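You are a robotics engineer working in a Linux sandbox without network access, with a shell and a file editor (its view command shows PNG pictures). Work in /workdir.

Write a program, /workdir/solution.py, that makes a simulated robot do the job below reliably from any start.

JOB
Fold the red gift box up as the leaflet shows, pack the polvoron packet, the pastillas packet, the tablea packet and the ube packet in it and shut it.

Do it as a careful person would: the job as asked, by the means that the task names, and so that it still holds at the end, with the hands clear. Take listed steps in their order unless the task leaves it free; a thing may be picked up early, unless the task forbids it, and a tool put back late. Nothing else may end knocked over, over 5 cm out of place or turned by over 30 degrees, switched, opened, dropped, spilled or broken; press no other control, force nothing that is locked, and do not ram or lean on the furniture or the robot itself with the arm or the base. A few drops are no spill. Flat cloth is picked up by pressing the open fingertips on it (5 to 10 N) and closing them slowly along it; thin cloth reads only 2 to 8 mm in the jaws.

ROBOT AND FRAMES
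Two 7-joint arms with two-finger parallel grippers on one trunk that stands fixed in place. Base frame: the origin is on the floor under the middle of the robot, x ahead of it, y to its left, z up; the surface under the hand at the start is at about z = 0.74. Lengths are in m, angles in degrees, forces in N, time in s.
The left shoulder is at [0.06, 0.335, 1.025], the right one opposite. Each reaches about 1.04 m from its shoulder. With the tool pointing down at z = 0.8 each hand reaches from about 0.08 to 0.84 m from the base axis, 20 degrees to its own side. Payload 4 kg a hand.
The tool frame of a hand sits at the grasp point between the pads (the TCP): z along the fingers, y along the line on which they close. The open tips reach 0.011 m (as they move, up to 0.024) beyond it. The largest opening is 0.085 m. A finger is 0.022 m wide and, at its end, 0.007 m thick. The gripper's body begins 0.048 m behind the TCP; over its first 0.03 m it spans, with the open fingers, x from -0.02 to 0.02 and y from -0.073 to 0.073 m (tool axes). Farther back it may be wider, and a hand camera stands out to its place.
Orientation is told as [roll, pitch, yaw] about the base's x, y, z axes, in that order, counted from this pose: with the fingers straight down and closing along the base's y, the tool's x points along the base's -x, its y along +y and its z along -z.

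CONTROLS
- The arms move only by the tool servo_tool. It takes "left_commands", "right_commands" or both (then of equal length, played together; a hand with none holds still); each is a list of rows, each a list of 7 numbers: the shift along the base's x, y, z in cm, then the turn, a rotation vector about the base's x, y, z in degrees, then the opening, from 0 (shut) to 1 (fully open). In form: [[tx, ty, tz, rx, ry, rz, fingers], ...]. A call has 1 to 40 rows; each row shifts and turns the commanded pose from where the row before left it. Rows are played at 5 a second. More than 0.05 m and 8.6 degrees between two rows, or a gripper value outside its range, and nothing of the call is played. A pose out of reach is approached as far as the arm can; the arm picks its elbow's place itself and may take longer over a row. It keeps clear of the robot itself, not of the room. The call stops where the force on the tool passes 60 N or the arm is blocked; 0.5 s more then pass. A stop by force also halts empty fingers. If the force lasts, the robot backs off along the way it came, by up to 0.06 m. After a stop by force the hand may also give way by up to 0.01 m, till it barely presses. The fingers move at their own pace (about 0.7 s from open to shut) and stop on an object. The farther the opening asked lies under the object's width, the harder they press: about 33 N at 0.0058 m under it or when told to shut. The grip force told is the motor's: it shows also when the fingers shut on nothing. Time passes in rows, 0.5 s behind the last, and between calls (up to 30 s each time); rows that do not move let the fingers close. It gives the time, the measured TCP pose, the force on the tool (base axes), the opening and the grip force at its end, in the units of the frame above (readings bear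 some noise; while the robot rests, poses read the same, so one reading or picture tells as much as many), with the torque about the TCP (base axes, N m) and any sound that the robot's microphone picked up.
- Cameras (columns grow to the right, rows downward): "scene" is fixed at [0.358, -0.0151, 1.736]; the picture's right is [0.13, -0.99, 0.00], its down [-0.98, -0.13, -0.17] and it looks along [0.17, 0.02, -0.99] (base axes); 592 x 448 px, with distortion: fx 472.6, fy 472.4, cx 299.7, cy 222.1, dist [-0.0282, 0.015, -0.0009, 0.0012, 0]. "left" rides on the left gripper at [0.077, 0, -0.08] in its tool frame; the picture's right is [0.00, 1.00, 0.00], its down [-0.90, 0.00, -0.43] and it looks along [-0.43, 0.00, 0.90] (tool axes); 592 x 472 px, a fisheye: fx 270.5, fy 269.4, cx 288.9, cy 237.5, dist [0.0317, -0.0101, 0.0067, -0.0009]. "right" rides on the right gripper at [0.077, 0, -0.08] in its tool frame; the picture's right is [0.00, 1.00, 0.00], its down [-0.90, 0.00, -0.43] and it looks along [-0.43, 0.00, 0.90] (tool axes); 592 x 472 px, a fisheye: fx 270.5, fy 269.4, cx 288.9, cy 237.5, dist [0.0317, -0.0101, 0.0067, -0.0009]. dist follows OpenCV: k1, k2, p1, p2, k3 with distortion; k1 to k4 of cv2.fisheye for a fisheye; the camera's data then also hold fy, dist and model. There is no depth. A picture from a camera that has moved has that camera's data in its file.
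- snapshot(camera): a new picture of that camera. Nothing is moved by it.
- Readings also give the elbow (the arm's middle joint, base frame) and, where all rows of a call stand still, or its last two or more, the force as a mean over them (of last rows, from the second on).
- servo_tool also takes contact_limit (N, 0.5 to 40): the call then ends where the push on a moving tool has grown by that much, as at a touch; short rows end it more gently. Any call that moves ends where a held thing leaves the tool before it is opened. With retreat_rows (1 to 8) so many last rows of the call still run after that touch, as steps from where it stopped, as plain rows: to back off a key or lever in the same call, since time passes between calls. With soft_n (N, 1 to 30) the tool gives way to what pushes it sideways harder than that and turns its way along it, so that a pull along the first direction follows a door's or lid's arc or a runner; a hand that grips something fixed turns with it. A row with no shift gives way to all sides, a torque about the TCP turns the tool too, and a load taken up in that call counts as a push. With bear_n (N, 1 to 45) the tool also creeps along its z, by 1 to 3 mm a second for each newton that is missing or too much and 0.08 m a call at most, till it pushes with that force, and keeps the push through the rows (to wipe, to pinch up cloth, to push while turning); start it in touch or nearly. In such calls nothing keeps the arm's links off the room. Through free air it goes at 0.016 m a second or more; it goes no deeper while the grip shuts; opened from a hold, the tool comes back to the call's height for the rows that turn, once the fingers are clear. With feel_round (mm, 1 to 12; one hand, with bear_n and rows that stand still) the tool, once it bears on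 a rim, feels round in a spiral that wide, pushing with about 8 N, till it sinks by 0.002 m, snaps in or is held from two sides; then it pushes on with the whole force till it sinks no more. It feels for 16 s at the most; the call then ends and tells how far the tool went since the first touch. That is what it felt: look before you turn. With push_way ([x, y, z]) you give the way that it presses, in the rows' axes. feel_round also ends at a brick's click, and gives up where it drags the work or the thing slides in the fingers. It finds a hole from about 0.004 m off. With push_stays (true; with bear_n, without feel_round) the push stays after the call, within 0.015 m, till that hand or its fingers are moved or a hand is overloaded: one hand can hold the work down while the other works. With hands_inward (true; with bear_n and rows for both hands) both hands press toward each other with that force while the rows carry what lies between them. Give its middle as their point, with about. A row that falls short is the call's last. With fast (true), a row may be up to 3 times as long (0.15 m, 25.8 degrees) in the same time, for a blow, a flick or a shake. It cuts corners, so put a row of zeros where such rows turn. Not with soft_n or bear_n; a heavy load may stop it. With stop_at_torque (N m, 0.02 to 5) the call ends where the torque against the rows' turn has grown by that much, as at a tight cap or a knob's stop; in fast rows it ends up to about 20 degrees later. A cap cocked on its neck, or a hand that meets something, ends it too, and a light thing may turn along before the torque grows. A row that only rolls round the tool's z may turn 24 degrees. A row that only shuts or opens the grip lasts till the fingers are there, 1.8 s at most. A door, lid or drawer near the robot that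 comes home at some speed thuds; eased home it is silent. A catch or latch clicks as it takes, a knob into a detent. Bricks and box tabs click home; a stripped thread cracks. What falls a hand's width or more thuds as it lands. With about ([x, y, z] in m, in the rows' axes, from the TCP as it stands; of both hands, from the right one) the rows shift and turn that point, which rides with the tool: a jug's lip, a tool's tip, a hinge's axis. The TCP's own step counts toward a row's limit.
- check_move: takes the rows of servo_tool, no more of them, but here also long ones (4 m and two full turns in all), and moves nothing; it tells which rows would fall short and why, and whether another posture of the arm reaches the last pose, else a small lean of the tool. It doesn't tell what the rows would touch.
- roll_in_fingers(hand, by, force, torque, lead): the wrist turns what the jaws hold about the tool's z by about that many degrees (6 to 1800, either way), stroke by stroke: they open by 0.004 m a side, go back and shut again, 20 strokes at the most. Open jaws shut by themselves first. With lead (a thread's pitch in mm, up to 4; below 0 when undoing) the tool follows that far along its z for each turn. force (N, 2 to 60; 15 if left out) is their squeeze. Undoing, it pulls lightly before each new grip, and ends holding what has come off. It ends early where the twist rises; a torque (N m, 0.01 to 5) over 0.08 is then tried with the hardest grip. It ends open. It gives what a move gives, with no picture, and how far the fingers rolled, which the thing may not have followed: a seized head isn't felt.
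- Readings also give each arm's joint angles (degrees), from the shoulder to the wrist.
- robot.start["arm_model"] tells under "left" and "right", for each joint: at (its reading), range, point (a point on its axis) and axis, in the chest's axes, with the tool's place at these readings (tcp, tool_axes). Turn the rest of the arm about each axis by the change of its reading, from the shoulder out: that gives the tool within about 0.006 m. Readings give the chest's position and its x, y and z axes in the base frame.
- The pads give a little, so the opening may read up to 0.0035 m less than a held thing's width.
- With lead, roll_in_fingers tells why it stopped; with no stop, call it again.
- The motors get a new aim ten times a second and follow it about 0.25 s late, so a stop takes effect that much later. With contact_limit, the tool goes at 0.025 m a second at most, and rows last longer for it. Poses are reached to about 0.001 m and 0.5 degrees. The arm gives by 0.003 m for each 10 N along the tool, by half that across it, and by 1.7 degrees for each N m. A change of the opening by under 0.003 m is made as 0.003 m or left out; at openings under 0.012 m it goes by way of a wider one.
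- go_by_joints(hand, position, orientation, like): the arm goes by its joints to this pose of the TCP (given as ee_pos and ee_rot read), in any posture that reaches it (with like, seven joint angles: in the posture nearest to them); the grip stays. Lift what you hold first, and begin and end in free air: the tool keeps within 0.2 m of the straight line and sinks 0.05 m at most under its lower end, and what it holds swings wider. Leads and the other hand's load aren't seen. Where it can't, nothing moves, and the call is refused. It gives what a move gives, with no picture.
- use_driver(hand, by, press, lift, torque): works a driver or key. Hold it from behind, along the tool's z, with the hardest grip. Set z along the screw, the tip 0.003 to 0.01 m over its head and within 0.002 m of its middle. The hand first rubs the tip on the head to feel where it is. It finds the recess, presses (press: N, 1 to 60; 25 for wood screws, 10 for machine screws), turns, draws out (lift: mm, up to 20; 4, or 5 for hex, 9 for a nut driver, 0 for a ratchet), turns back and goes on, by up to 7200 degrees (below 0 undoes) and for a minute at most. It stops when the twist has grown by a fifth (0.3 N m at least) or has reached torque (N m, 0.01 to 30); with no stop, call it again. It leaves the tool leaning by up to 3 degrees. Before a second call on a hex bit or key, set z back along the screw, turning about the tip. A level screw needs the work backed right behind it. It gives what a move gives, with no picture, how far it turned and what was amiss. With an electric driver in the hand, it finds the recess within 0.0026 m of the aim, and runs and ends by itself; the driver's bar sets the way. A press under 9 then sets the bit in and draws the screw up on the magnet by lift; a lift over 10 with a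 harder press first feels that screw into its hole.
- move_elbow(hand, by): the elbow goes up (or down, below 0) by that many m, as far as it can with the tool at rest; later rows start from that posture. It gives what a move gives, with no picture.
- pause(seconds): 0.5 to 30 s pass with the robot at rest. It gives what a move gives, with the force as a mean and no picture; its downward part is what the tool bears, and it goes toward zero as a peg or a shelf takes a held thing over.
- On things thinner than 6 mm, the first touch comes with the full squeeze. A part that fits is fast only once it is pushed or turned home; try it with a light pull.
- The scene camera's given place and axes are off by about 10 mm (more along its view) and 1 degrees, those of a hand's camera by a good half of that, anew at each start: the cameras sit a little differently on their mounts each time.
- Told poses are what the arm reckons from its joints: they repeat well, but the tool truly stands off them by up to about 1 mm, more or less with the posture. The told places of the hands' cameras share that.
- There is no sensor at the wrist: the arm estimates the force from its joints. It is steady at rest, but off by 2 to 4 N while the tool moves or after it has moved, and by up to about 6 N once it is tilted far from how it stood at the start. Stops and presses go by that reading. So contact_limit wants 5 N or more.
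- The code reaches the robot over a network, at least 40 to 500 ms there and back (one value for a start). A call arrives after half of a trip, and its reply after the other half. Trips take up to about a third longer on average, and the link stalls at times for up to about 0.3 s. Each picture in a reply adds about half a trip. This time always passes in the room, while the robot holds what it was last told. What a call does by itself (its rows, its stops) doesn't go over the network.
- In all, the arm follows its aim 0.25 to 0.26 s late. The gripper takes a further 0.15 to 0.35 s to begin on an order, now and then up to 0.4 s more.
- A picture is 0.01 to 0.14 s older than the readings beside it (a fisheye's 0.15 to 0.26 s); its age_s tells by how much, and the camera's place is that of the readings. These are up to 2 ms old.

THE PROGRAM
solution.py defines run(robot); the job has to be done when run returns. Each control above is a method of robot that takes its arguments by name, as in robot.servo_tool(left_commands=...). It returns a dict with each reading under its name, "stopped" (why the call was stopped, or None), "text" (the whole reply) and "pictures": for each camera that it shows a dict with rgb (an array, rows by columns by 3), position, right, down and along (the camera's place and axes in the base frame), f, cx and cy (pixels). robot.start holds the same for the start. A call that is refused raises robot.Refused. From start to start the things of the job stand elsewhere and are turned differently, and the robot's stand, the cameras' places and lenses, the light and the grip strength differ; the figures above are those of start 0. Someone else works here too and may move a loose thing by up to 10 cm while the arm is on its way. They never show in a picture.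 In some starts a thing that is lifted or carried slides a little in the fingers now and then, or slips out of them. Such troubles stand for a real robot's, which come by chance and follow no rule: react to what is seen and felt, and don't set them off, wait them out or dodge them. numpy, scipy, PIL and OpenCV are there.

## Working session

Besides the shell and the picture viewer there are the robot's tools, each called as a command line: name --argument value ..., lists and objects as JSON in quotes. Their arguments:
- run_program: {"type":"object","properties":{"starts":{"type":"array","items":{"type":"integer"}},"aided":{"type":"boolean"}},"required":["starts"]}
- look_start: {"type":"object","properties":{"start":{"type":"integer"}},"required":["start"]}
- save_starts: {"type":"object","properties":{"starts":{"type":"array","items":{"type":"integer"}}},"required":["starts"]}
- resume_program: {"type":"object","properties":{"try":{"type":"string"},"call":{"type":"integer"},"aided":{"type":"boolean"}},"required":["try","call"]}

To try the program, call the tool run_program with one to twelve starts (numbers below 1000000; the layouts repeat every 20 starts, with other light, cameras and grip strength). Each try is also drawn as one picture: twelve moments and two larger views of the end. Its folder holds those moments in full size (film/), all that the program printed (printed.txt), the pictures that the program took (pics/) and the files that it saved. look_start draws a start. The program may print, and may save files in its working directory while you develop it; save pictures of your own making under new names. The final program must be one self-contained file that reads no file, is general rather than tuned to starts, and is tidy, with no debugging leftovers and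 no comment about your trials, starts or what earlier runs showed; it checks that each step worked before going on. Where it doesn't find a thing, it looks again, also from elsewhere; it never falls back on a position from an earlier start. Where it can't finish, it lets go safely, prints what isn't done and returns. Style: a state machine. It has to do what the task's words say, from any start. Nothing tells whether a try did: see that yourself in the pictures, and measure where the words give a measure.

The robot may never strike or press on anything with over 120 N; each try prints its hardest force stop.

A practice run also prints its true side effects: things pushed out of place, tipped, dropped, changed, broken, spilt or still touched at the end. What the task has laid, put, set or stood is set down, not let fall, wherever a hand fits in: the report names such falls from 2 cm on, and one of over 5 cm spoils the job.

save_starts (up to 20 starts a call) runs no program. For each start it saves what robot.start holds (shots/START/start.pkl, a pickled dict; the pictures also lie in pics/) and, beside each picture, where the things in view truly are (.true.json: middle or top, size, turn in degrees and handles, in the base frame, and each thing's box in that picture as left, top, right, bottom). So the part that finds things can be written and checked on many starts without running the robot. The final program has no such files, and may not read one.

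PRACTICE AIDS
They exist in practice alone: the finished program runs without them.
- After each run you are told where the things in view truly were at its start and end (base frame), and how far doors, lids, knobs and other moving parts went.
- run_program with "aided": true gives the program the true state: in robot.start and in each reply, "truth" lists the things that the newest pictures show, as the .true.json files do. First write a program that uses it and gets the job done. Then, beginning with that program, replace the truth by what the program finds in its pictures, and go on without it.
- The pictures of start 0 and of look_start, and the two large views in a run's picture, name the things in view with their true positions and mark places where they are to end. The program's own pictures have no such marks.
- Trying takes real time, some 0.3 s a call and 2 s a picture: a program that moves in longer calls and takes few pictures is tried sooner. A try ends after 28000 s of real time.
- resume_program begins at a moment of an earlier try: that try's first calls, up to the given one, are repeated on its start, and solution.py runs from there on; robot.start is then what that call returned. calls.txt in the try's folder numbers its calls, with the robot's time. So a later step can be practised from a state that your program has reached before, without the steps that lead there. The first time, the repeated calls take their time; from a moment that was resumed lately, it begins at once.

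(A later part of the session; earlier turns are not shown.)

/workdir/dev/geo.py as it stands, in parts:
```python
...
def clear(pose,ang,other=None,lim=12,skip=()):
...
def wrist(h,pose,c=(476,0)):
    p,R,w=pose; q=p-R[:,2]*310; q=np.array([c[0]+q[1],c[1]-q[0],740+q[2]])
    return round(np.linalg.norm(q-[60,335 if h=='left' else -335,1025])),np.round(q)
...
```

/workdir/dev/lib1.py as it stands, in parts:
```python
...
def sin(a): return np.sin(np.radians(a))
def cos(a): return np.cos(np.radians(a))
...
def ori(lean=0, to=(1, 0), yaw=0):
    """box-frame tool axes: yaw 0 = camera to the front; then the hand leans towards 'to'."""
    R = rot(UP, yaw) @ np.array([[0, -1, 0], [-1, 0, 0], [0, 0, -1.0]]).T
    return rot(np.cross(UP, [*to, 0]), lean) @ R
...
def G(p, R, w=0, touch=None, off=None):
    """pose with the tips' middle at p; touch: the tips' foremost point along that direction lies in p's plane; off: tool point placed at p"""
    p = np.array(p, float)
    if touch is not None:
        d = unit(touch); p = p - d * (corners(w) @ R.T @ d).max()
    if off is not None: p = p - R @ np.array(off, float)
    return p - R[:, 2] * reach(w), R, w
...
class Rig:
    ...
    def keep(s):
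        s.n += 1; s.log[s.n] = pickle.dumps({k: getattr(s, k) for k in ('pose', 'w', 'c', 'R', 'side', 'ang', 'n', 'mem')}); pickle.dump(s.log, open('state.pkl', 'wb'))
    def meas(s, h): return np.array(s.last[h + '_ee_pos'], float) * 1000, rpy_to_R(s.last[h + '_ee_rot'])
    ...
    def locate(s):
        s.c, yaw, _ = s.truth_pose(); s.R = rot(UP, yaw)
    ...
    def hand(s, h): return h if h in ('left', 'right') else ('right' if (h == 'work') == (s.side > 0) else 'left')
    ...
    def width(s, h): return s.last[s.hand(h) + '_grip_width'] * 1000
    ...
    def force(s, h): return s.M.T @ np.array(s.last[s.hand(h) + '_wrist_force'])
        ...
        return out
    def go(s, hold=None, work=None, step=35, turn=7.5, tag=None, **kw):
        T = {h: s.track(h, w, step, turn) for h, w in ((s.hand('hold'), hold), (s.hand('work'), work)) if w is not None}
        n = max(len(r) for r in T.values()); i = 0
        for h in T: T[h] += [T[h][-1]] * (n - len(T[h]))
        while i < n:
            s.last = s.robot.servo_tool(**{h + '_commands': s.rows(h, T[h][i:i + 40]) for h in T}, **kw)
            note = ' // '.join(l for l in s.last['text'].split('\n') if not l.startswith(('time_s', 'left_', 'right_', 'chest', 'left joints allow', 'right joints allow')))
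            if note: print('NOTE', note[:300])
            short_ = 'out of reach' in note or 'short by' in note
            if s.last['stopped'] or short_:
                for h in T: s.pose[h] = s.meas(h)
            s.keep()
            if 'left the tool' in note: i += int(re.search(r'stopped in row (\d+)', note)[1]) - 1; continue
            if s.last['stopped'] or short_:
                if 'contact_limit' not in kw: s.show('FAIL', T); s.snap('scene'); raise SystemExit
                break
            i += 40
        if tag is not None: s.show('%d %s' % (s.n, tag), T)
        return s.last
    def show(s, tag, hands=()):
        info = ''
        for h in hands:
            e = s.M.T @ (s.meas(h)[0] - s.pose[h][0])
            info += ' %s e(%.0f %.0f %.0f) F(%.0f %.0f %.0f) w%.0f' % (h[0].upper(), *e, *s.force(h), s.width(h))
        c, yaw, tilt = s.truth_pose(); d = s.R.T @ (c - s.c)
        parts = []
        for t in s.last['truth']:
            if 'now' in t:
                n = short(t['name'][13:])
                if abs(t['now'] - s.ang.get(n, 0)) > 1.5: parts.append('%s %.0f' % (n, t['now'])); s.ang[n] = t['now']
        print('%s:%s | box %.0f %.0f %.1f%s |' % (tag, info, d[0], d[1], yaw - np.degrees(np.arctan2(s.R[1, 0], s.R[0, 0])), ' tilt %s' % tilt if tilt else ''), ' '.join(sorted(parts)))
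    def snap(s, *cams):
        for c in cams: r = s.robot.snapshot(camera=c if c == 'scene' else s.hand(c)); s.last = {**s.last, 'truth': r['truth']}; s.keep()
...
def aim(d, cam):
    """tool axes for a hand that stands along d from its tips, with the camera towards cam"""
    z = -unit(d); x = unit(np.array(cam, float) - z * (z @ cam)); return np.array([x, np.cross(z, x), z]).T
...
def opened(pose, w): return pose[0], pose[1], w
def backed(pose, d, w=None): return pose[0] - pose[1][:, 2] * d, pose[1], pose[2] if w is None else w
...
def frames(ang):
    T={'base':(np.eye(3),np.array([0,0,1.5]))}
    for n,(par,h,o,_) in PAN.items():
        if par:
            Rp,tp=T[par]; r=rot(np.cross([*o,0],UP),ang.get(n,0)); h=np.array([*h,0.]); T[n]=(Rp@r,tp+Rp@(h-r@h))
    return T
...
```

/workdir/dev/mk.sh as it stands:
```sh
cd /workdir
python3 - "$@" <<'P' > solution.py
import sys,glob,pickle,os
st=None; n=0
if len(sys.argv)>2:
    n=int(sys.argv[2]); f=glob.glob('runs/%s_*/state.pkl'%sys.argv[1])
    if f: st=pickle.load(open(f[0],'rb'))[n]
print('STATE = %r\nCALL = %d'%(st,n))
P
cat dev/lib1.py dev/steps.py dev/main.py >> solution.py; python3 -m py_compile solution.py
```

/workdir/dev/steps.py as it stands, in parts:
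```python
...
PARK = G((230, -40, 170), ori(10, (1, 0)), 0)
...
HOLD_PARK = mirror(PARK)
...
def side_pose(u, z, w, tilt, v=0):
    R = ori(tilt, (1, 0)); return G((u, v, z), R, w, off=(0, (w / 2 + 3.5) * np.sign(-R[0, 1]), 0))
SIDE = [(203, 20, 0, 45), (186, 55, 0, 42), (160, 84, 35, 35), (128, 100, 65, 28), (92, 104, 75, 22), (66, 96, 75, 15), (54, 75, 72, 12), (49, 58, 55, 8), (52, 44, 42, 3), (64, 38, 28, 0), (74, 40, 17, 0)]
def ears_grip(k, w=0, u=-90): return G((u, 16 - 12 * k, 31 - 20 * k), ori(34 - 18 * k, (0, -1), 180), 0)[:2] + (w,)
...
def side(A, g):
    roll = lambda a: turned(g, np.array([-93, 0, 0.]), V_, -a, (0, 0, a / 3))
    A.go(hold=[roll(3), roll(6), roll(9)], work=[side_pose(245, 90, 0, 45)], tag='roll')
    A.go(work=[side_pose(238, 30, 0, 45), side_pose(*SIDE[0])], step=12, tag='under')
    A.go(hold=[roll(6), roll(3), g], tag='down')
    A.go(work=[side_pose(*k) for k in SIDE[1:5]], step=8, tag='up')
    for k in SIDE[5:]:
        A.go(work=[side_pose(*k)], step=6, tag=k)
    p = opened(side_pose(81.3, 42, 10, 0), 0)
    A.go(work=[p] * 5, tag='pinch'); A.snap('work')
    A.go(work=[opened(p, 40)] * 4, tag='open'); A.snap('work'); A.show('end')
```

resume_program --try "030_start1" --call 94 --aided true

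```text
start 1: the program ran to its end; ended at 211 s after 11 calls; force stops 0; side effects: none; picture: runs/031_start1/film.png
truly, at the start (base frame, m): red gift box middle [0.476, 0.006, 0.741], turned -93.0 degrees; polvoron packet middle [0.434, 0.3, 0.751], turned -98.0 degrees; red gift box inside top [0.48, 0.006, 0.743], turned -93.0 degrees; pastillas packet middle [0.599, 0.321, 0.75], turned -95.0 degrees; tablea packet middle [0.449, -0.297, 0.752], turned -86.0 degrees; ube packet middle [0.56, -0.273, 0.749], turned -115.0 degrees; red gift box left inner wall middle [0.486, 0.2, 0.741], turned to 0.0 degrees (shut 90.0, open 0.0); red gift box left wall top middle [0.484, 0.166, 0.741], turned to 0.0 degrees (shut 90.0, open 0.0); red gift box left outer wall middle [0.482, 0.131, 0.741], turned to -0.0 degrees (shut 90.0, open 0.0); red gift box left back ear middle [0.571, 0.118, 0.741], turned to 0.0 degrees (shut 90.0, open 0.0); red gift box left front ear middle [0.393, 0.127, 0.741], turned to -0.0 degrees (shut 90.0, open 0.0); red gift box right inner wall middle [0.467, -0.188, 0.741], turned to 0.0 degrees (shut 90.0, open 0.0); red gift box right wall top middle [0.468, -0.153, 0.741], turned to 0.0 degrees (shut 90.0, open 0.0); red gift box right outer wall middle [0.47, -0.119, 0.741], turned to -0.0 degrees (shut 90.0, open 0.0); red gift box right back ear middle [0.559, -0.114, 0.741], turned to 0.0 degrees (shut 90.0, open 0.0); red gift box left lid wing middle [0.661, 0.102, 0.741], turned to 0.0 degrees (shut 90.0, open 0.0)
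truly, at the end (base frame, m): red gift box middle [0.471, 0.007, 0.741], turned -93.0 degrees; polvoron packet middle [0.434, 0.3, 0.751], turned -98.0 degrees; red gift box inside top [0.475, 0.007, 0.743], turned -93.0 degrees; pastillas packet middle [0.599, 0.321, 0.75], turned -95.0 degrees; tablea packet middle [0.449, -0.297, 0.752], turned -86.0 degrees; ube packet middle [0.56, -0.273, 0.749], turned -115.0 degrees; red gift box lid middle [0.553, 0.003, 0.858], turned to -19.0 degrees (shut 90.0, open 0.0); red gift box left lid wing middle [0.559, 0.109, 0.858], turned to -1.4 degrees (shut 90.0, open 0.0); red gift box left back ear middle [0.51, 0.1, 0.773], turned to 80.6 degrees (shut 90.0, open 0.0); red gift box left front ear middle [0.443, 0.102, 0.771], turned to 83.2 degrees (shut 90.0, open 0.0); red gift box tuck flap middle [0.584, 0.002, 0.937], turned to -0.0 degrees (shut 90.0, open 0.0); red gift box right lid wing middle [0.547, -0.102, 0.859], turned to 2.6 degrees (shut 90.0, open 0.0); red gift box left outer wall middle [0.477, 0.132, 0.742], turned to 0.7 degrees (shut 90.0, open 0.0); red gift box right wall top middle [0.466, -0.083, 0.805], turned to 89.1 degrees (shut 90.0, open 0.0); red gift box back wall middle [0.531, 0.004, 0.773], turned to 87.7 degrees (shut 90.0, open 0.0); red gift box left wall top middle [0.479, 0.167, 0.742], turned to 1.0 degrees (shut 90.0, open 0.0)
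truly, parts that move: red gift box left inner wall turns from 90 (shut) to 0 (open) degrees: 0 at the start, 0 to 0 on the way, 0 at the end; red gift box left wall top turns from 90 (shut) to 0 (open) degrees: 0 at the start, 0 to 1 on the way, 1 at the end; red gift box left outer wall turns from 90 (shut) to 0 (open) degrees: -0 at the start, -0 to 0.8 on the way, 0.7 at the end; red gift box left back ear turns from 90 (shut) to 0 (open) degrees: 0 at the start, 0 to 91.4 on the way, 80.6 at the end; red gift box left front ear turns from 90 (shut) to 0 (open) degrees: -0 at the start, -0 to 91.3 on the way, 83.2 at the end; red gift box right inner wall turns from 90 (shut) to 0 (open) degrees: 0 at the start, 0 to 109.6 on the way, 90.2 at the end; red gift box right wall top turns from 90 (shut) to 0 (open) degrees: 0 at the start, 0 to 99.3 on the way, 89.1 at the end; red gift box right outer wall turns from 90 (shut) to 0 (open) degrees: -0 at the start, -0 to 90.4 on the way, 89.6 at the end
95 up: R e(0 1 0) F(0 -1 -0) w40 | box 1 -3 -0.1 | RIW 101 RWT 78
97 above: R e(0 1 -0) F(1 -1 0) w0 | box 1 -2 0.1 | 
98 66: R e(-0 1 0) F(1 -1 1) w0 | box 2 -2 0.1 | 
NOTE heard: click, click
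99 63: R e(-1 1 3) F(2 -2 7) w0 | box 2 -2 0.2 | RIW 99 RWT 81
100 60: R e(-1 1 6) F(2 -2 12) w0 | box 2 -2 0.2 | 
101 57: R e(-2 1 8) F(1 -4 15) w0 | box 2 -2 0.2 | RIW 91 RWT 89
102 off: R e(0 1 -0) F(0 1 1) w0 | box 2 -2 0.1 | 
103 let go: L e(2 1 3) F(-1 0 -0) w30 R e(1 0 -1) F(1 -0 2) w85 | box 1 -2 0.3 | LBE 81 LFE 83
end: | box 1 -2 0.3 | 
9, 28.2, 8.9, 112.1, 8.6, 26.2, -37.7]
left_elbow: [0.2139, 0.203, 1.3951]
right_ee_pos: [0.4983, -0.0136, 0.8994]
right_ee_rot: [-0.1, -19.9, -3.1]
right_wrist_force: [-0.5, -0.5, 1.7]
right_moment: [0.07, 0.18, 0.15]
right_grip_width: 0.0851
right_gripper_force: 0.1
right_joint angles: [18.1, 37.9, -41.0, 96.2, 52.7, 53.2, 93.8]
right_elbow: [0.3051, -0.2571, 1.359]
left joints allow a turn about the tool's z of: [270.0, -210.0]
right joints allow a turn about the tool's z of: [30.0, -90.0]
chest position: [0.0, -0.0001, 1.0249]
chest axes: [[1.0, 0.0, 0.0], [0.0, 1.0, 0.0], [0.0, 0.0, 1.0]]
```

```bash
cd /workdir && python3 - <<'E'
s=open('dev/steps.py').read()
s=s.replace("(52, 44, 42, 3), (64, 38, 28, 0), (74, 40, 17, 0)]","(53, 42, 42, 3), (63, 24, 29, 0), (66, 15, 26, 0), (74, 15, 18, 0)]")
a=s.index("    for k in SIDE[5:]:")
s=s[:a]+'''    A.go(work=[side_pose(*k) for k in SIDE[5:8]], step=6, tag='over')
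    p = opened(side_pose(81.3, 15, 10, 0), 0)
    A.go(work=[side_pose(*k) for k in SIDE[8:]] + [p] * 4, step=5, tag='pinch')
    q = G((90, 0, 85), ori(), 36)
    A.go(work=[opened(p, 36)] * 3 + [q, G((89, 0, 90), ori(), 0), G((89, 0, 72), ori(), 0)], tag='open')
    A.go(work=[G((89, 0, 57), ori(), 0)], step=3, tag='press')
    A.go(work=[G((89, 0, 100), ori(), 0)], tag='off')
WALL_GRIP = G((-89.8, 0, 40), ori(0, (1, 0), 0), 10)[:2] + (0,)
def take_wall(A):
    g = WALL_GRIP
    A.go(hold=[backed(g, 70, 40), opened(g, 40)], work=[PARK], step=25); A.go(hold=[opened(g, 14), g, g, g], tag='wall')
'''
open('dev/steps.py','w').write(s)
E
cat > dev/main.py <<'E'
def run(robot):
    A = Rig(robot); A.side = -1; A.locate()
    A.go(work=[G((140, -20, 150), ori(10, (1, 0), -90), 0), PARK])
    take_wall(A); side(A, WALL_GRIP)
    g = opened(WALL_GRIP, 40)
    A.go(hold=[g, g, g, backed(g, 90), HOLD_PARK], work=[G((0, -20, 170), ori(10, (0, -1)), 85)], tag='done'); A.snap('work', 'scene'); A.show('end')
E
sh dev/mk.sh 031 103
```

```text
(no output)
```

resume_program --try "031_start1" --call 103 --aided true

```text
start 1: the program ran to its end; ended at 246 s after 16 calls; force stops 0; side effects: none; picture: runs/032_start1/film.png
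truly, at the start (base frame, m): red gift box middle [0.476, 0.006, 0.741], turned -93.0 degrees; polvoron packet middle [0.434, 0.3, 0.751], turned -98.0 degrees; red gift box inside top [0.48, 0.006, 0.743], turned -93.0 degrees; pastillas packet middle [0.599, 0.321, 0.75], turned -95.0 degrees; tablea packet middle [0.449, -0.297, 0.752], turned -86.0 degrees; ube packet middle [0.56, -0.273, 0.749], turned -115.0 degrees; red gift box left inner wall middle [0.486, 0.2, 0.741], turned to 0.0 degrees (shut 90.0, open 0.0); red gift box left wall top middle [0.484, 0.166, 0.741], turned to 0.0 degrees (shut 90.0, open 0.0); red gift box left outer wall middle [0.482, 0.131, 0.741], turned to -0.0 degrees (shut 90.0, open 0.0); red gift box left back ear middle [0.571, 0.118, 0.741], turned to 0.0 degrees (shut 90.0, open 0.0); red gift box left front ear middle [0.393, 0.127, 0.741], turned to -0.0 degrees (shut 90.0, open 0.0); red gift box right inner wall middle [0.467, -0.188, 0.741], turned to 0.0 degrees (shut 90.0, open 0.0); red gift box right wall top middle [0.468, -0.153, 0.741], turned to 0.0 degrees (shut 90.0, open 0.0); red gift box right outer wall middle [0.47, -0.119, 0.741], turned to -0.0 degrees (shut 90.0, open 0.0); red gift box right back ear middle [0.559, -0.114, 0.741], turned to 0.0 degrees (shut 90.0, open 0.0); red gift box left lid wing middle [0.661, 0.102, 0.741], turned to 0.0 degrees (shut 90.0, open 0.0)
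truly, at the end (base frame, m): red gift box middle [0.471, 0.008, 0.741], turned -93.0 degrees; polvoron packet middle [0.434, 0.3, 0.751], turned -98.0 degrees; red gift box inside top [0.475, 0.008, 0.743], turned -93.0 degrees; pastillas packet middle [0.599, 0.321, 0.75], turned -95.0 degrees; tablea packet middle [0.449, -0.297, 0.752], turned -86.0 degrees; ube packet middle [0.56, -0.273, 0.749], turned -115.0 degrees; red gift box lid middle [0.553, 0.004, 0.858], turned to -19.0 degrees (shut 90.0, open 0.0); red gift box tuck flap middle [0.583, 0.003, 0.938], turned to -0.0 degrees (shut 90.0, open 0.0); red gift box right wall top middle [0.466, -0.082, 0.805], turned to 88.3 degrees (shut 90.0, open 0.0); red gift box front wall middle [0.412, 0.011, 0.773], turned to 89.8 degrees (shut 90.0, open 0.0); red gift box right lid wing middle [0.547, -0.101, 0.859], turned to 2.6 degrees (shut 90.0, open 0.0); red gift box left inner wall middle [0.477, 0.126, 0.814], turned to 37.5 degrees (shut 90.0, open 0.0); red gift box left lid wing middle [0.559, 0.109, 0.859], turned to -1.3 degrees (shut 90.0, open 0.0); red gift box back wall middle [0.531, 0.005, 0.773], turned to 88.0 degrees (shut 90.0, open 0.0); red gift box right inner wall middle [0.467, -0.078, 0.774], turned to 91.1 degrees (shut 90.0, open 0.0); red gift box left front ear middle [0.443, 0.102, 0.772], turned to 85.8 degrees (shut 90.0, open 0.0)
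truly, parts that move: red gift box left inner wall turns from 90 (shut) to 0 (open) degrees: 0 at the start, 0 to 71.8 on the way, 37.5 at the end; red gift box left wall top turns from 90 (shut) to 0 (open) degrees: 0 at the start, 0 to 91.6 on the way, 52 at the end; red gift box left outer wall turns from 90 (shut) to 0 (open) degrees: -0 at the start, -0 to 90.4 on the way, 38.5 at the end; red gift box left back ear turns from 90 (shut) to 0 (open) degrees: 0 at the start, 0 to 90.4 on the way, 83.8 at the end; red gift box left front ear turns from 90 (shut) to 0 (open) degrees: -0 at the start, -0 to 90.5 on the way, 85.8 at the end; red gift box right inner wall turns from 90 (shut) to 0 (open) degrees: 0 at the start, 0 to 101.3 on the way, 91.1 at the end; red gift box right wall top turns from 90 (shut) to 0 (open) degrees: 0 at the start, 0 to 89.3 on the way, 88.3 at the end; red gift box right outer wall turns from 90 (shut) to 0 (open) degrees: -0 at the start, -0 to 90.4 on the way, 89.6 at the end
106 wall: R e(-0 1 -1) F(1 1 1) w10 | box -0 -0 -0.2 | LBE 80 LFE 83
107 roll: R e(-1 1 -0) F(1 -0 0) w10 L e(-2 1 4) F(-0 2 -0) w0 | box 2 -1 -0.2 tilt 9 | 
108 under: L e(-2 1 5) F(1 1 -2) w0 | box 2 -1 -0.2 tilt 9 | 
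109 down: R e(-1 1 -0) F(-1 1 1) w10 | box -1 -0 -0.2 tilt 1 | LIW 6 LOW 13 LWT 7
110 up: L e(-2 1 4) F(-0 1 -0) w75 | box -0 -0 -0.2 | LBE 90 LOW 90
111 over: L e(-2 1 4) F(1 -0 2) w55 | box -0 -0 -0.2 | LFE 90 LIW 10 LWT 86
112 pinch: L e(-4 1 8) F(-1 1 7) w22 | box -1 -0 -0.2 | LIW 72 LWT 92
113 open: L e(1 1 6) F(3 -1 5) w11 | box 1 -0 -0.2 | LBE 84 LFE 86 LIW 37 LOW 43 LWT 67
NOTE stopped in row 5 (left hand): the held thing left the tool; the commanded pose is now the measured one
115 press: L e(-3 1 10) F(-0 -3 20) w0 | box -0 -0 -0.2 | LIW 55 LOW 38
116 off: L e(0 -0 -0) F(0 1 -1) w0 | box -0 -0 -0.2 | LIW 38 LWT 52
117 done: R e(-0 1 -0) F(0 -1 1) w0 L e(-0 0 -1) F(1 1 -0) w85 | box -0 -0 -0.2 | F 90
end: | box -0 -0 -0.2 |
```

```bash
cd /workdir && python3 - <<'E'
s=open('dev/lib1.py').read()
s=s.replace("turn=7.5, tag=None, **kw):","turn=7.5, tag=None, sync=(), **kw):")
s=s.replace("        if tag is not None: s.show('%d %s' % (s.n, tag), T)\n","""        if tag is not None: s.show('%d %s' % (s.n, tag), T)
        for h in sync: s.pose[s.hand(h)] = s.meas(s.hand(h))
        s.n -= 1; s.keep()
""")
s=s.replace("w%.0f' % (h[0].upper(), *e, *s.force(h), s.width(h))","w%.0f/%.0f' % (h[0].upper(), *e, *s.force(h), s.width(h), s.last[h + '_gripper_force'])")
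open('dev/lib1.py','w').write(s)
s=open('dev/steps.py').read()
s=s.replace("(63, 24, 29, 0), (66, 15, 26, 0), (74, 15, 18, 0)]","(61, 24, 31, 0), (62, 7, 30, 0)]")
s=s.replace("work=[side_pose(245, 90, 0, 45)], tag='roll')","work=[side_pose(245, 90, 0, 45)], tag='roll', sync=['work'])")
s=s.replace("""    p = opened(side_pose(81.3, 15, 10, 0), 0)
    A.go(work=[side_pose(*k) for k in SIDE[8:]] + [p] * 4, step=5, tag='pinch')
""","""    A.go(work=[side_pose(*k) for k in SIDE[8:]], step=5, tag='deep')
    for w in (24, 20, 16, 12, 8): A.go(work=[side_pose(91.5 - w, 7 + (24 - w) / 5, w, 0)] * 3, tag=w)
    p = opened(side_pose(81.3, 10, 10, 0), 0)
    A.go(work=[p] * 3, tag='pinch')
""")
s=s.replace("[q, G((89, 0, 90), ori(), 0), G((89, 0, 72), ori(), 0)], tag='open')","[q, G((89, 0, 90), ori(), 0), G((89, 0, 90), ori(), 0)], tag='open', sync=['work'])\n    A.go(work=[G((89, 0, 72), ori(), 0)])")
open('dev/steps.py','w').write(s)
E
sh dev/mk.sh 031 103
```

```text
(no output)
```

resume_program --try "031_start1" --call 103 --aided true

```text
start 1: the program ran to its end; ended at 257 s after 25 calls; force stops 0; side effects: none; picture: runs/033_start1/film.png
truly, at the start (base frame, m): red gift box middle [0.476, 0.006, 0.741], turned -93.0 degrees; polvoron packet middle [0.434, 0.3, 0.751], turned -98.0 degrees; red gift box inside top [0.48, 0.006, 0.743], turned -93.0 degrees; pastillas packet middle [0.599, 0.321, 0.75], turned -95.0 degrees; tablea packet middle [0.449, -0.297, 0.752], turned -86.0 degrees; ube packet middle [0.56, -0.273, 0.749], turned -115.0 degrees; red gift box left inner wall middle [0.486, 0.2, 0.741], turned to 0.0 degrees (shut 90.0, open 0.0); red gift box left wall top middle [0.484, 0.166, 0.741], turned to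 0.0 degrees (shut 90.0, open 0.0); red gift box left outer wall middle [0.482, 0.131, 0.741], turned to -0.0 degrees (shut 90.0, open 0.0); red gift box left back ear middle [0.571, 0.118, 0.741], turned to 0.0 degrees (shut 90.0, open 0.0); red gift box left front ear middle [0.393, 0.127, 0.741], turned to -0.0 degrees (shut 90.0, open 0.0); red gift box right inner wall middle [0.467, -0.188, 0.741], turned to 0.0 degrees (shut 90.0, open 0.0); red gift box right wall top middle [0.468, -0.153, 0.741], turned to 0.0 degrees (shut 90.0, open 0.0); red gift box right outer wall middle [0.47, -0.119, 0.741], turned to -0.0 degrees (shut 90.0, open 0.0); red gift box right back ear middle [0.559, -0.114, 0.741], turned to 0.0 degrees (shut 90.0, open 0.0); red gift box left lid wing middle [0.661, 0.102, 0.741], turned to 0.0 degrees (shut 90.0, open 0.0)
truly, at the end (base frame, m): red gift box middle [0.471, 0.008, 0.741], turned -93.0 degrees; polvoron packet middle [0.434, 0.3, 0.751], turned -98.0 degrees; red gift box inside top [0.475, 0.008, 0.743], turned -93.0 degrees; pastillas packet middle [0.599, 0.321, 0.75], turned -95.0 degrees; tablea packet middle [0.449, -0.297, 0.752], turned -86.0 degrees; ube packet middle [0.56, -0.273, 0.749], turned -115.0 degrees; red gift box lid middle [0.551, 0.004, 0.858], turned to -19.0 degrees (shut 90.0, open 0.0); red gift box tuck flap middle [0.58, 0.002, 0.939], turned to -0.0 degrees (shut 90.0, open 0.0); red gift box left wall top middle [0.476, 0.098, 0.805], turned to 86.3 degrees (shut 90.0, open 0.0); red gift box right wall top middle [0.467, -0.082, 0.805], turned to 88.3 degrees (shut 90.0, open 0.0); red gift box front wall middle [0.412, 0.011, 0.773], turned to 89.7 degrees (shut 90.0, open 0.0);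 red gift box right lid wing middle [0.545, -0.101, 0.859], turned to 2.6 degrees (shut 90.0, open 0.0); red gift box left lid wing middle [0.557, 0.109, 0.859], turned to -1.3 degrees (shut 90.0, open 0.0); red gift box back wall middle [0.531, 0.005, 0.773], turned to 89.0 degrees (shut 90.0, open 0.0); red gift box left inner wall middle [0.476, 0.094, 0.774], turned to 93.0 degrees (shut 90.0, open 0.0); red gift box right inner wall middle [0.467, -0.078, 0.774], turned to 91.0 degrees (shut 90.0, open 0.0)
truly, parts that move: red gift box left inner wall turns from 90 (shut) to 0 (open) degrees: 0 at the start, 0 to 109.4 on the way, 93 at the end; red gift box left wall top turns from 90 (shut) to 0 (open) degrees: 0 at the start, 0 to 98.5 on the way, 86.3 at the end; red gift box left outer wall turns from 90 (shut) to 0 (open) degrees: -0 at the start, -0 to 90.4 on the way, 89.6 at the end; red gift box left back ear turns from 90 (shut) to 0 (open) degrees: 0 at the start, 0 to 90 on the way, 90 at the end; red gift box left front ear turns from 90 (shut) to 0 (open) degrees: -0 at the start, -0 to 90 on the way, 90 at the end; red gift box right inner wall turns from 90 (shut) to 0 (open) degrees: 0 at the start, 0 to 91.3 on the way, 91 at the end; red gift box right wall top turns from 90 (shut) to 0 (open) degrees: 0 at the start, 0 to 89.3 on the way, 88.3 at the end; red gift box right outer wall turns from 90 (shut) to 0 (open) degrees: -0 at the start, -0 to 90.3 on the way, 89.7 at the end
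106 wall: R e(-1 1 -0) F(1 1 0) w10/26 | box -0 -0 -0.1 | LFE 83
107 roll: R e(-1 0 -1) F(1 -0 0) w10/27 L e(-1 1 4) F(-0 2 -0) w0/22 | box 2 -0 -0.1 tilt 9 | 
108 under: L e(-0 0 0) F(1 0 -2) w0/22 | box 2 -0 -0.1 tilt 9 | 
109 down: R e(-1 1 -0) F(-0 1 2) w10/27 | box -0 -0 -0.1 tilt 1 | LIW 6 LOW 12 LWT 7
110 up: L e(-0 0 1) F(-0 0 -0) w75/0 | box -0 -0 -0.1 | LOW 89
111 over: L e(-0 -1 1) F(1 0 2) w56/0 | box -0 -0 -0.1 | LFE 90 LIW 9 LWT 92
112 deep: L e(-1 -0 2) F(2 -1 5) w29/2 | box -0 -0 -0.1 | LIW 61 LWT 98
113 24: L e(1 0 2) F(2 -1 3) w20/0 | box 1 -0 -0.1 | LIW 92 LWT 78
NOTE stopped in row 3 (left hand): the held thing left the tool; the commanded pose is now the measured one
NOTE stopped in row 1 (left hand): the held thing left the tool; the commanded pose is now the measured one
116 20: L e(-0 0 0) F(1 -1 0) w20/0 | box -0 -0 -0.1 | LIW 103 LWT 71
117 16: L e(0 0 0) F(0 -0 -0) w16/0 | box -0 -0 -0.1 | 
NOTE stopped in row 3 (left hand): the held thing left the tool; the commanded pose is now the measured one
119 12: L e(0 -0 0) F(1 -0 0) w12/0 | box -0 -0 -0.1 | LIW 109 LWT 69
120 8: L e(-1 -0 0) F(0 -1 -0) w9/4 | box -0 -0 -0.1 | 
121 pinch: L e(1 -0 -0) F(0 -0 0) w9/26 | box -0 -0 -0.1 | 
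122 open: L e(-0 -1 0) F(0 0 1) w0/20 | box -0 -0 -0.1 | LIW 104 LWT 75
NOTE heard: click, click
124 press: L e(-1 -0 9) F(2 -2 18) w0/17 | box -0 -0 -0.1 | LIW 94 LWT 86
125 off: L e(1 1 -0) F(-1 -1 0) w0/21 | box -0 -0 -0.1 | 
126 done: R e(-0 0 1) F(1 -0 2) w0/22 L e(0 0 0) F(2 1 -1) w85/0 | box -0 -0 -0.1 | B 89 F 90
end: | box -0 -0 -0.1 |
```

```bash
cd /workdir && cat >> dev/steps.py <<'E'
def lid_frame(lid, part='Lid', **k): return frames({'B': 90, 'Lid': lid, **k})[part]
def tuck_pose(lid, t, w=0):
    R, p = lid_frame(lid, 'Tuck', Tuck=t)
    return G(p + R @ [54, 264, 0], aim(R @ [cos(28), sin(28), 0], R[:, 1]), 0)[:2] + (w,)
def crease_tuck(A, lid=-19):
    p = tuck_pose(lid, 0, 45)
    A.go(work=[G((240, 60, 230), aim((1, 0, 1), (-1, 0, 0)), 45), backed(p, 60)], sync=['work']); A.go(work=[p], step=20)
    A.go(work=[opened(p, 10)] + [opened(p, 0)] * 3, tag='tuck')
    A.go(work=[tuck_pose(lid, t) for t in np.linspace(7, 119, 17)], tag='folded')
    p = tuck_pose(lid, 60, 40)
    A.go(work=[tuck_pose(lid, t) for t in np.linspace(112, 60, 8)] + [p, p, p, backed(p, 60)], tag='free')
def wing_pose(lid, u, n, w, psi, up=160):
    R, p = lid_frame(lid); H = aim(R @ [cos(psi) * cos(15), sin(15), -sin(psi) * cos(15)], R[:, 1])
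    return G(p + R @ [u, up, n], H, w, off=(0, (w / 2 + 3.5) * np.sign(H[:, 1] @ R[:, 2]), 0))
WING = [(150, -22, 32, 22), (116, -20, 32, 22), (114, -4, 32, 22), (111, 14, 32, 20), (101, 27, 32, 15), (85, 33, 32, 8), (68, 33, 32, 2), (54, 32, 32, 0), (48, 22, 21, 0), (47, 10, 8, 0)]
def crease_wing(A, lid=-19):
    p = wing_pose(lid, *WING[0])
    A.go(work=[(p[0] + [60, 0, 40], p[1], 32), p], sync=['work'])
    for k in WING[1:]: A.go(work=[wing_pose(lid, *k)] * (1 + 3 * (k[2] < 10)), step=6, tag=k)
    A.go(work=[wing_pose(lid, *k) for k in (WING[8], WING[7], WING[7], WING[6], WING[5], (150, 33, 32, 8))], step=10, tag='free')
def leave_wall(A):
    g = opened(WALL_GRIP, 40); A.go(hold=[g, g, g, backed(g, 60), HOLD_PARK], work=[PARK])
E
sed -i 's/^WALL_GRIP = G((-89.8, 0, 40), ori(0, (1, 0), 0), 10)/WALL_GRIP = G((-89.8, -12, 40), ori(8, (0, -1), 0), 10)/' dev/steps.py
cat > dev/t.py <<'E'
exec(open('/workdir/dev/geo.py').read()); exec(open('/workdir/dev/steps.py').read())
BOX={'F':90,'B':90,'Lid':-19,**{s+k:90 for s in 'LR' for k in ('FE','BE','OW','WT','IW')}}
H=WALL_GRIP; print(clear(H,{**BOX,'LLW':90,'Tuck':60}))
for t in (0,60,119):
    P=tuck_pose(-19,t); print(t,wrist('right',P),clear(P,{**BOX,'Tuck':t},H))
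for k,a in zip(WING,(0,0,0,25,55,90,115,135,150,170)):
    P=wing_pose(-19,*k); print(k,wrist('right',P),clear(P,{**BOX,'Tuck':60,'RLW':a},H))
E
python3 dev/t.py
cat > dev/main.py <<'E'
def run(robot):
    A = Rig(robot); A.side = 1; A.locate()
    A.go(hold=[HOLD_PARK], work=[PARK], sync=['hold', 'work'])
    take_wall(A); crease_tuck(A); crease_wing(A); A.snap('work'); leave_wall(A)
    A.side = -1; take_wall(A); crease_wing(A); A.snap('work'); leave_wall(A); A.snap('scene'); A.show('end')
E
sh dev/mk.sh 033 126
```

```text
{'fing-LFE': 0, 'fing-LBE': 6, 'fing-LOW': 0, 'fing-LWT': 0, 'fing-LIW': 0, 'body-LLW': 11}
0 (576, array([ 632., -349., 1087.])) {'fing-Tuck': 0}
60 (393, array([ 451., -349., 1052.])) {'fing-Tuck': 0}
119 (361, array([ 391., -349.,  881.])) {'fing-Lid': 11, 'fing-Tuck': 0}
(150, -22, 32, 22) (694, array([ 728., -441.,  870.])) {}
(116, -20, 32, 22) (687, array([ 726., -407.,  870.])) {'fing-RLW': 12}
(114, -4, 32, 22) (671, array([ 710., -405.,  876.])) {'fing-RLW': 0}
(111, 14, 32, 20) (643, array([ 684., -407.,  885.])) {'fing-RLW': 0}
(101, 27, 32, 15) (605, array([ 647., -407.,  898.])) {'fing-Lid': 8, 'fing-RLW': 0}
(85, 33, 32, 8) (561, array([ 605., -401.,  912.])) {'fing-Lid': 0, 'fing-RLW': 0}
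(68, 33, 32, 2) (526, array([ 573., -389.,  923.])) {'fing-Lid': 1, 'fing-RLW': 0}
(54, 32, 32, 0) (515, array([ 564., -376.,  926.])) {'fing-Lid': 2, 'fing-RLW': 0, 'link-Lid': 10, 'link-RLW': 11}
(48, 22, 21, 0) (519, array([ 568., -371.,  925.])) {'fing-Lid': 1, 'fing-RLW': 0, 'link-Lid': 3, 'link-RLW': 5}
(47, 10, 8, 0) (524, array([ 573., -370.,  923.])) {'fing-Lid': 0, 'fing-RLW': 0, 'link-Lid': 2, 'link-RLW': 4}
```

resume_program --try "033_start1" --call 126 --aided true

```text
start 1: the program ran to its end; ended at 332 s after 37 calls; force stops 0; side effects: none; picture: runs/034_start1/film.png
truly, at the start (base frame, m): red gift box middle [0.476, 0.006, 0.741], turned -93.0 degrees; polvoron packet middle [0.434, 0.3, 0.751], turned -98.0 degrees; red gift box inside top [0.48, 0.006, 0.743], turned -93.0 degrees; pastillas packet middle [0.599, 0.321, 0.75], turned -95.0 degrees; tablea packet middle [0.449, -0.297, 0.752], turned -86.0 degrees; ube packet middle [0.56, -0.273, 0.749], turned -115.0 degrees; red gift box left inner wall middle [0.486, 0.2, 0.741], turned to 0.0 degrees (shut 90.0, open 0.0); red gift box left wall top middle [0.484, 0.166, 0.741], turned to 0.0 degrees (shut 90.0, open 0.0); red gift box left outer wall middle [0.482, 0.131, 0.741], turned to -0.0 degrees (shut 90.0, open 0.0); red gift box left back ear middle [0.571, 0.118, 0.741], turned to 0.0 degrees (shut 90.0, open 0.0); red gift box left front ear middle [0.393, 0.127, 0.741], turned to -0.0 degrees (shut 90.0, open 0.0); red gift box right inner wall middle [0.467, -0.188, 0.741], turned to 0.0 degrees (shut 90.0, open 0.0); red gift box right wall top middle [0.468, -0.153, 0.741], turned to 0.0 degrees (shut 90.0, open 0.0); red gift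 box right outer wall middle [0.47, -0.119, 0.741], turned to -0.0 degrees (shut 90.0, open 0.0); red gift box right back ear middle [0.559, -0.114, 0.741], turned to 0.0 degrees (shut 90.0, open 0.0); red gift box left lid wing middle [0.661, 0.102, 0.741], turned to 0.0 degrees (shut 90.0, open 0.0)
truly, at the end (base frame, m): red gift box middle [0.47, 0.008, 0.741], turned -93.0 degrees; polvoron packet middle [0.434, 0.3, 0.751], turned -98.0 degrees; red gift box inside top [0.474, 0.007, 0.743], turned -93.0 degrees; pastillas packet middle [0.599, 0.321, 0.75], turned -95.0 degrees; tablea packet middle [0.449, -0.297, 0.752], turned -86.0 degrees; ube packet middle [0.56, -0.273, 0.749], turned -115.0 degrees; red gift box left lid wing middle [0.531, 0.086, 0.867], turned to 90.5 degrees (shut 90.0, open 0.0); red gift box right lid wing middle [0.523, -0.077, 0.867], turned to 90.4 degrees (shut 90.0, open 0.0); red gift box left wall top middle [0.475, 0.098, 0.805], turned to 85.1 degrees (shut 90.0, open 0.0); red gift box right wall top middle [0.466, -0.082, 0.805], turned to 87.7 degrees (shut 90.0, open 0.0); red gift box left outer wall middle [0.475, 0.101, 0.773], turned to 89.6 degrees (shut 90.0, open 0.0); red gift box right outer wall middle [0.465, -0.086, 0.773], turned to 89.6 degrees (shut 90.0, open 0.0); red gift box left inner wall middle [0.475, 0.094, 0.774], turned to 94.2 degrees (shut 90.0, open 0.0); red gift box tuck flap middle [0.551, 0.003, 0.934], turned to 58.9 degrees (shut 90.0, open 0.0); red gift box lid middle [0.549, 0.003, 0.858], turned to -20.4 degrees (shut 90.0, open 0.0); red gift box front wall middle [0.411, 0.011, 0.773], turned to 89.8 degrees (shut 90.0, open 0.0)
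truly, parts that move: red gift box left inner wall turns from 90 (shut) to 0 (open) degrees: 0 at the start, 0 to 109.4 on the way, 94.2 at the end; red gift box left wall top turns from 90 (shut) to 0 (open) degrees: 0 at the start, 0 to 98.5 on the way, 85.1 at the end; red gift box left outer wall turns from 90 (shut) to 0 (open) degrees: -0 at the start, -0 to 90.4 on the way, 89.6 at the end; red gift box left back ear turns from 90 (shut) to 0 (open) degrees: 0 at the start, 0 to 90 on the way, 89.5 at the end; red gift box left front ear turns from 90 (shut) to 0 (open) degrees: -0 at the start, -0 to 90 on the way, 89.5 at the end; red gift box right inner wall turns from 90 (shut) to 0 (open) degrees: 0 at the start, 0 to 92 on the way, 92 at the end; red gift box right wall top turns from 90 (shut) to 0 (open) degrees: 0 at the start, 0 to 89.3 on the way, 87.7 at the end; red gift box right outer wall turns from 90 (shut) to 0 (open) degrees: -0 at the start, -0 to 90.4 on the way, 89.6 at the end
129 wall: L e(1 0 -0) F(-0 -1 -0) w10/27 | box 1 0 0.0 | 
132 tuck: R e(1 -0 -0) F(-0 -0 2) w3/22 | box 1 0 0.0 | 
133 folded: R e(1 -0 0) F(-3 -1 7) w3/22 | box 1 0 -0.0 | Lid -17 Tuck 118
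134 free: R e(1 -1 -0) F(-1 -0 4) w40/0 | box 1 0 0.0 | Tuck 59
136 (116, -20, 32, 22): R e(0 0 1) F(-2 -0 1) w33/0 | box 1 0 0.0 | 
137 (114, -4, 32, 22): R e(-0 -1 0) F(-2 -0 2) w33/0 | box 1 0 -0.0 | RLW 5
138 (111, 14, 32, 20): R e(1 0 0) F(-0 -0 2) w33/0 | box 2 -2 -1.0 tilt 1 | RLW 14
139 (101, 27, 32, 15): R e(2 0 0) F(2 3 3) w33/0 | box 0 -1 -1.0 tilt 2 | RLW 34
140 (85, 33, 32, 8): R e(1 0 -0) F(2 0 2) w33/0 | box -0 1 -0.0 tilt 2 | RLW 78
141 (68, 33, 32, 2): R e(1 -0 0) F(0 -0 3) w33/1 | box -0 1 1.0 tilt 1 | RLW 117
142 (54, 32, 32, 0): R e(0 -1 1) F(1 -2 4) w33/1 | box 1 1 1.0 tilt 1 | RLW 136
143 (48, 22, 21, 0): R e(1 -0 0) F(0 -2 3) w22/0 | box 1 0 -0.0 | Lid -20 RLW 151
144 (47, 10, 8, 0): R e(1 -0 0) F(0 -0 3) w8/6 | box 1 0 -0.0 | RLW 172
145 free: R e(1 -1 0) F(-4 -2 4) w32/0 | box 1 0 -0.0 | RLW 90
149 wall: R e(-1 -1 1) F(-0 0 2) w10/27 | box -0 -0 0.0 | 
151 (116, -20, 32, 22): L e(0 1 1) F(-0 2 -2) w33/0 | box -0 -0 0.1 | 
152 (114, -4, 32, 22): L e(-0 0 0) F(-2 2 -3) w32/0 | box 0 -1 0.3 | LLW 2
153 (111, 14, 32, 20): L e(0 0 -0) F(-2 4 -2) w32/0 | box 0 -3 2.0 tilt 1 | LLW 14
154 (101, 27, 32, 15): L e(2 1 -0) F(1 5 -2) w33/0 | box 1 -3 1.0 tilt 1 | LLW 39 RLW 93
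155 (85, 33, 32, 8): L e(1 1 -0) F(3 4 -2) w32/0 | box 1 -1 1.0 tilt 1 | LLW 82
156 (68, 33, 32, 2): L e(1 1 -1) F(2 2 -3) w33/0 | box 1 1 -0.0 tilt 1 | LLW 116 RLW 91
157 (54, 32, 32, 0): L e(0 0 0) F(0 0 -3) w33/1 | box 0 0 -0.0 tilt 1 | LLW 135
158 (48, 22, 21, 0): L e(0 -0 0) F(1 0 -3) w21/0 | box 0 0 -0.0 tilt 1 | LLW 151
159 (47, 10, 8, 0): L e(0 0 0) F(-0 2 -2) w8/4 | box 0 0 -0.0 tilt 1 | LLW 172
160 free: L e(-0 -0 -0) F(-2 1 -3) w32/0 | box 1 -1 -0.2 | LLW 90
end: | box 0 -1 -0.2 |
```

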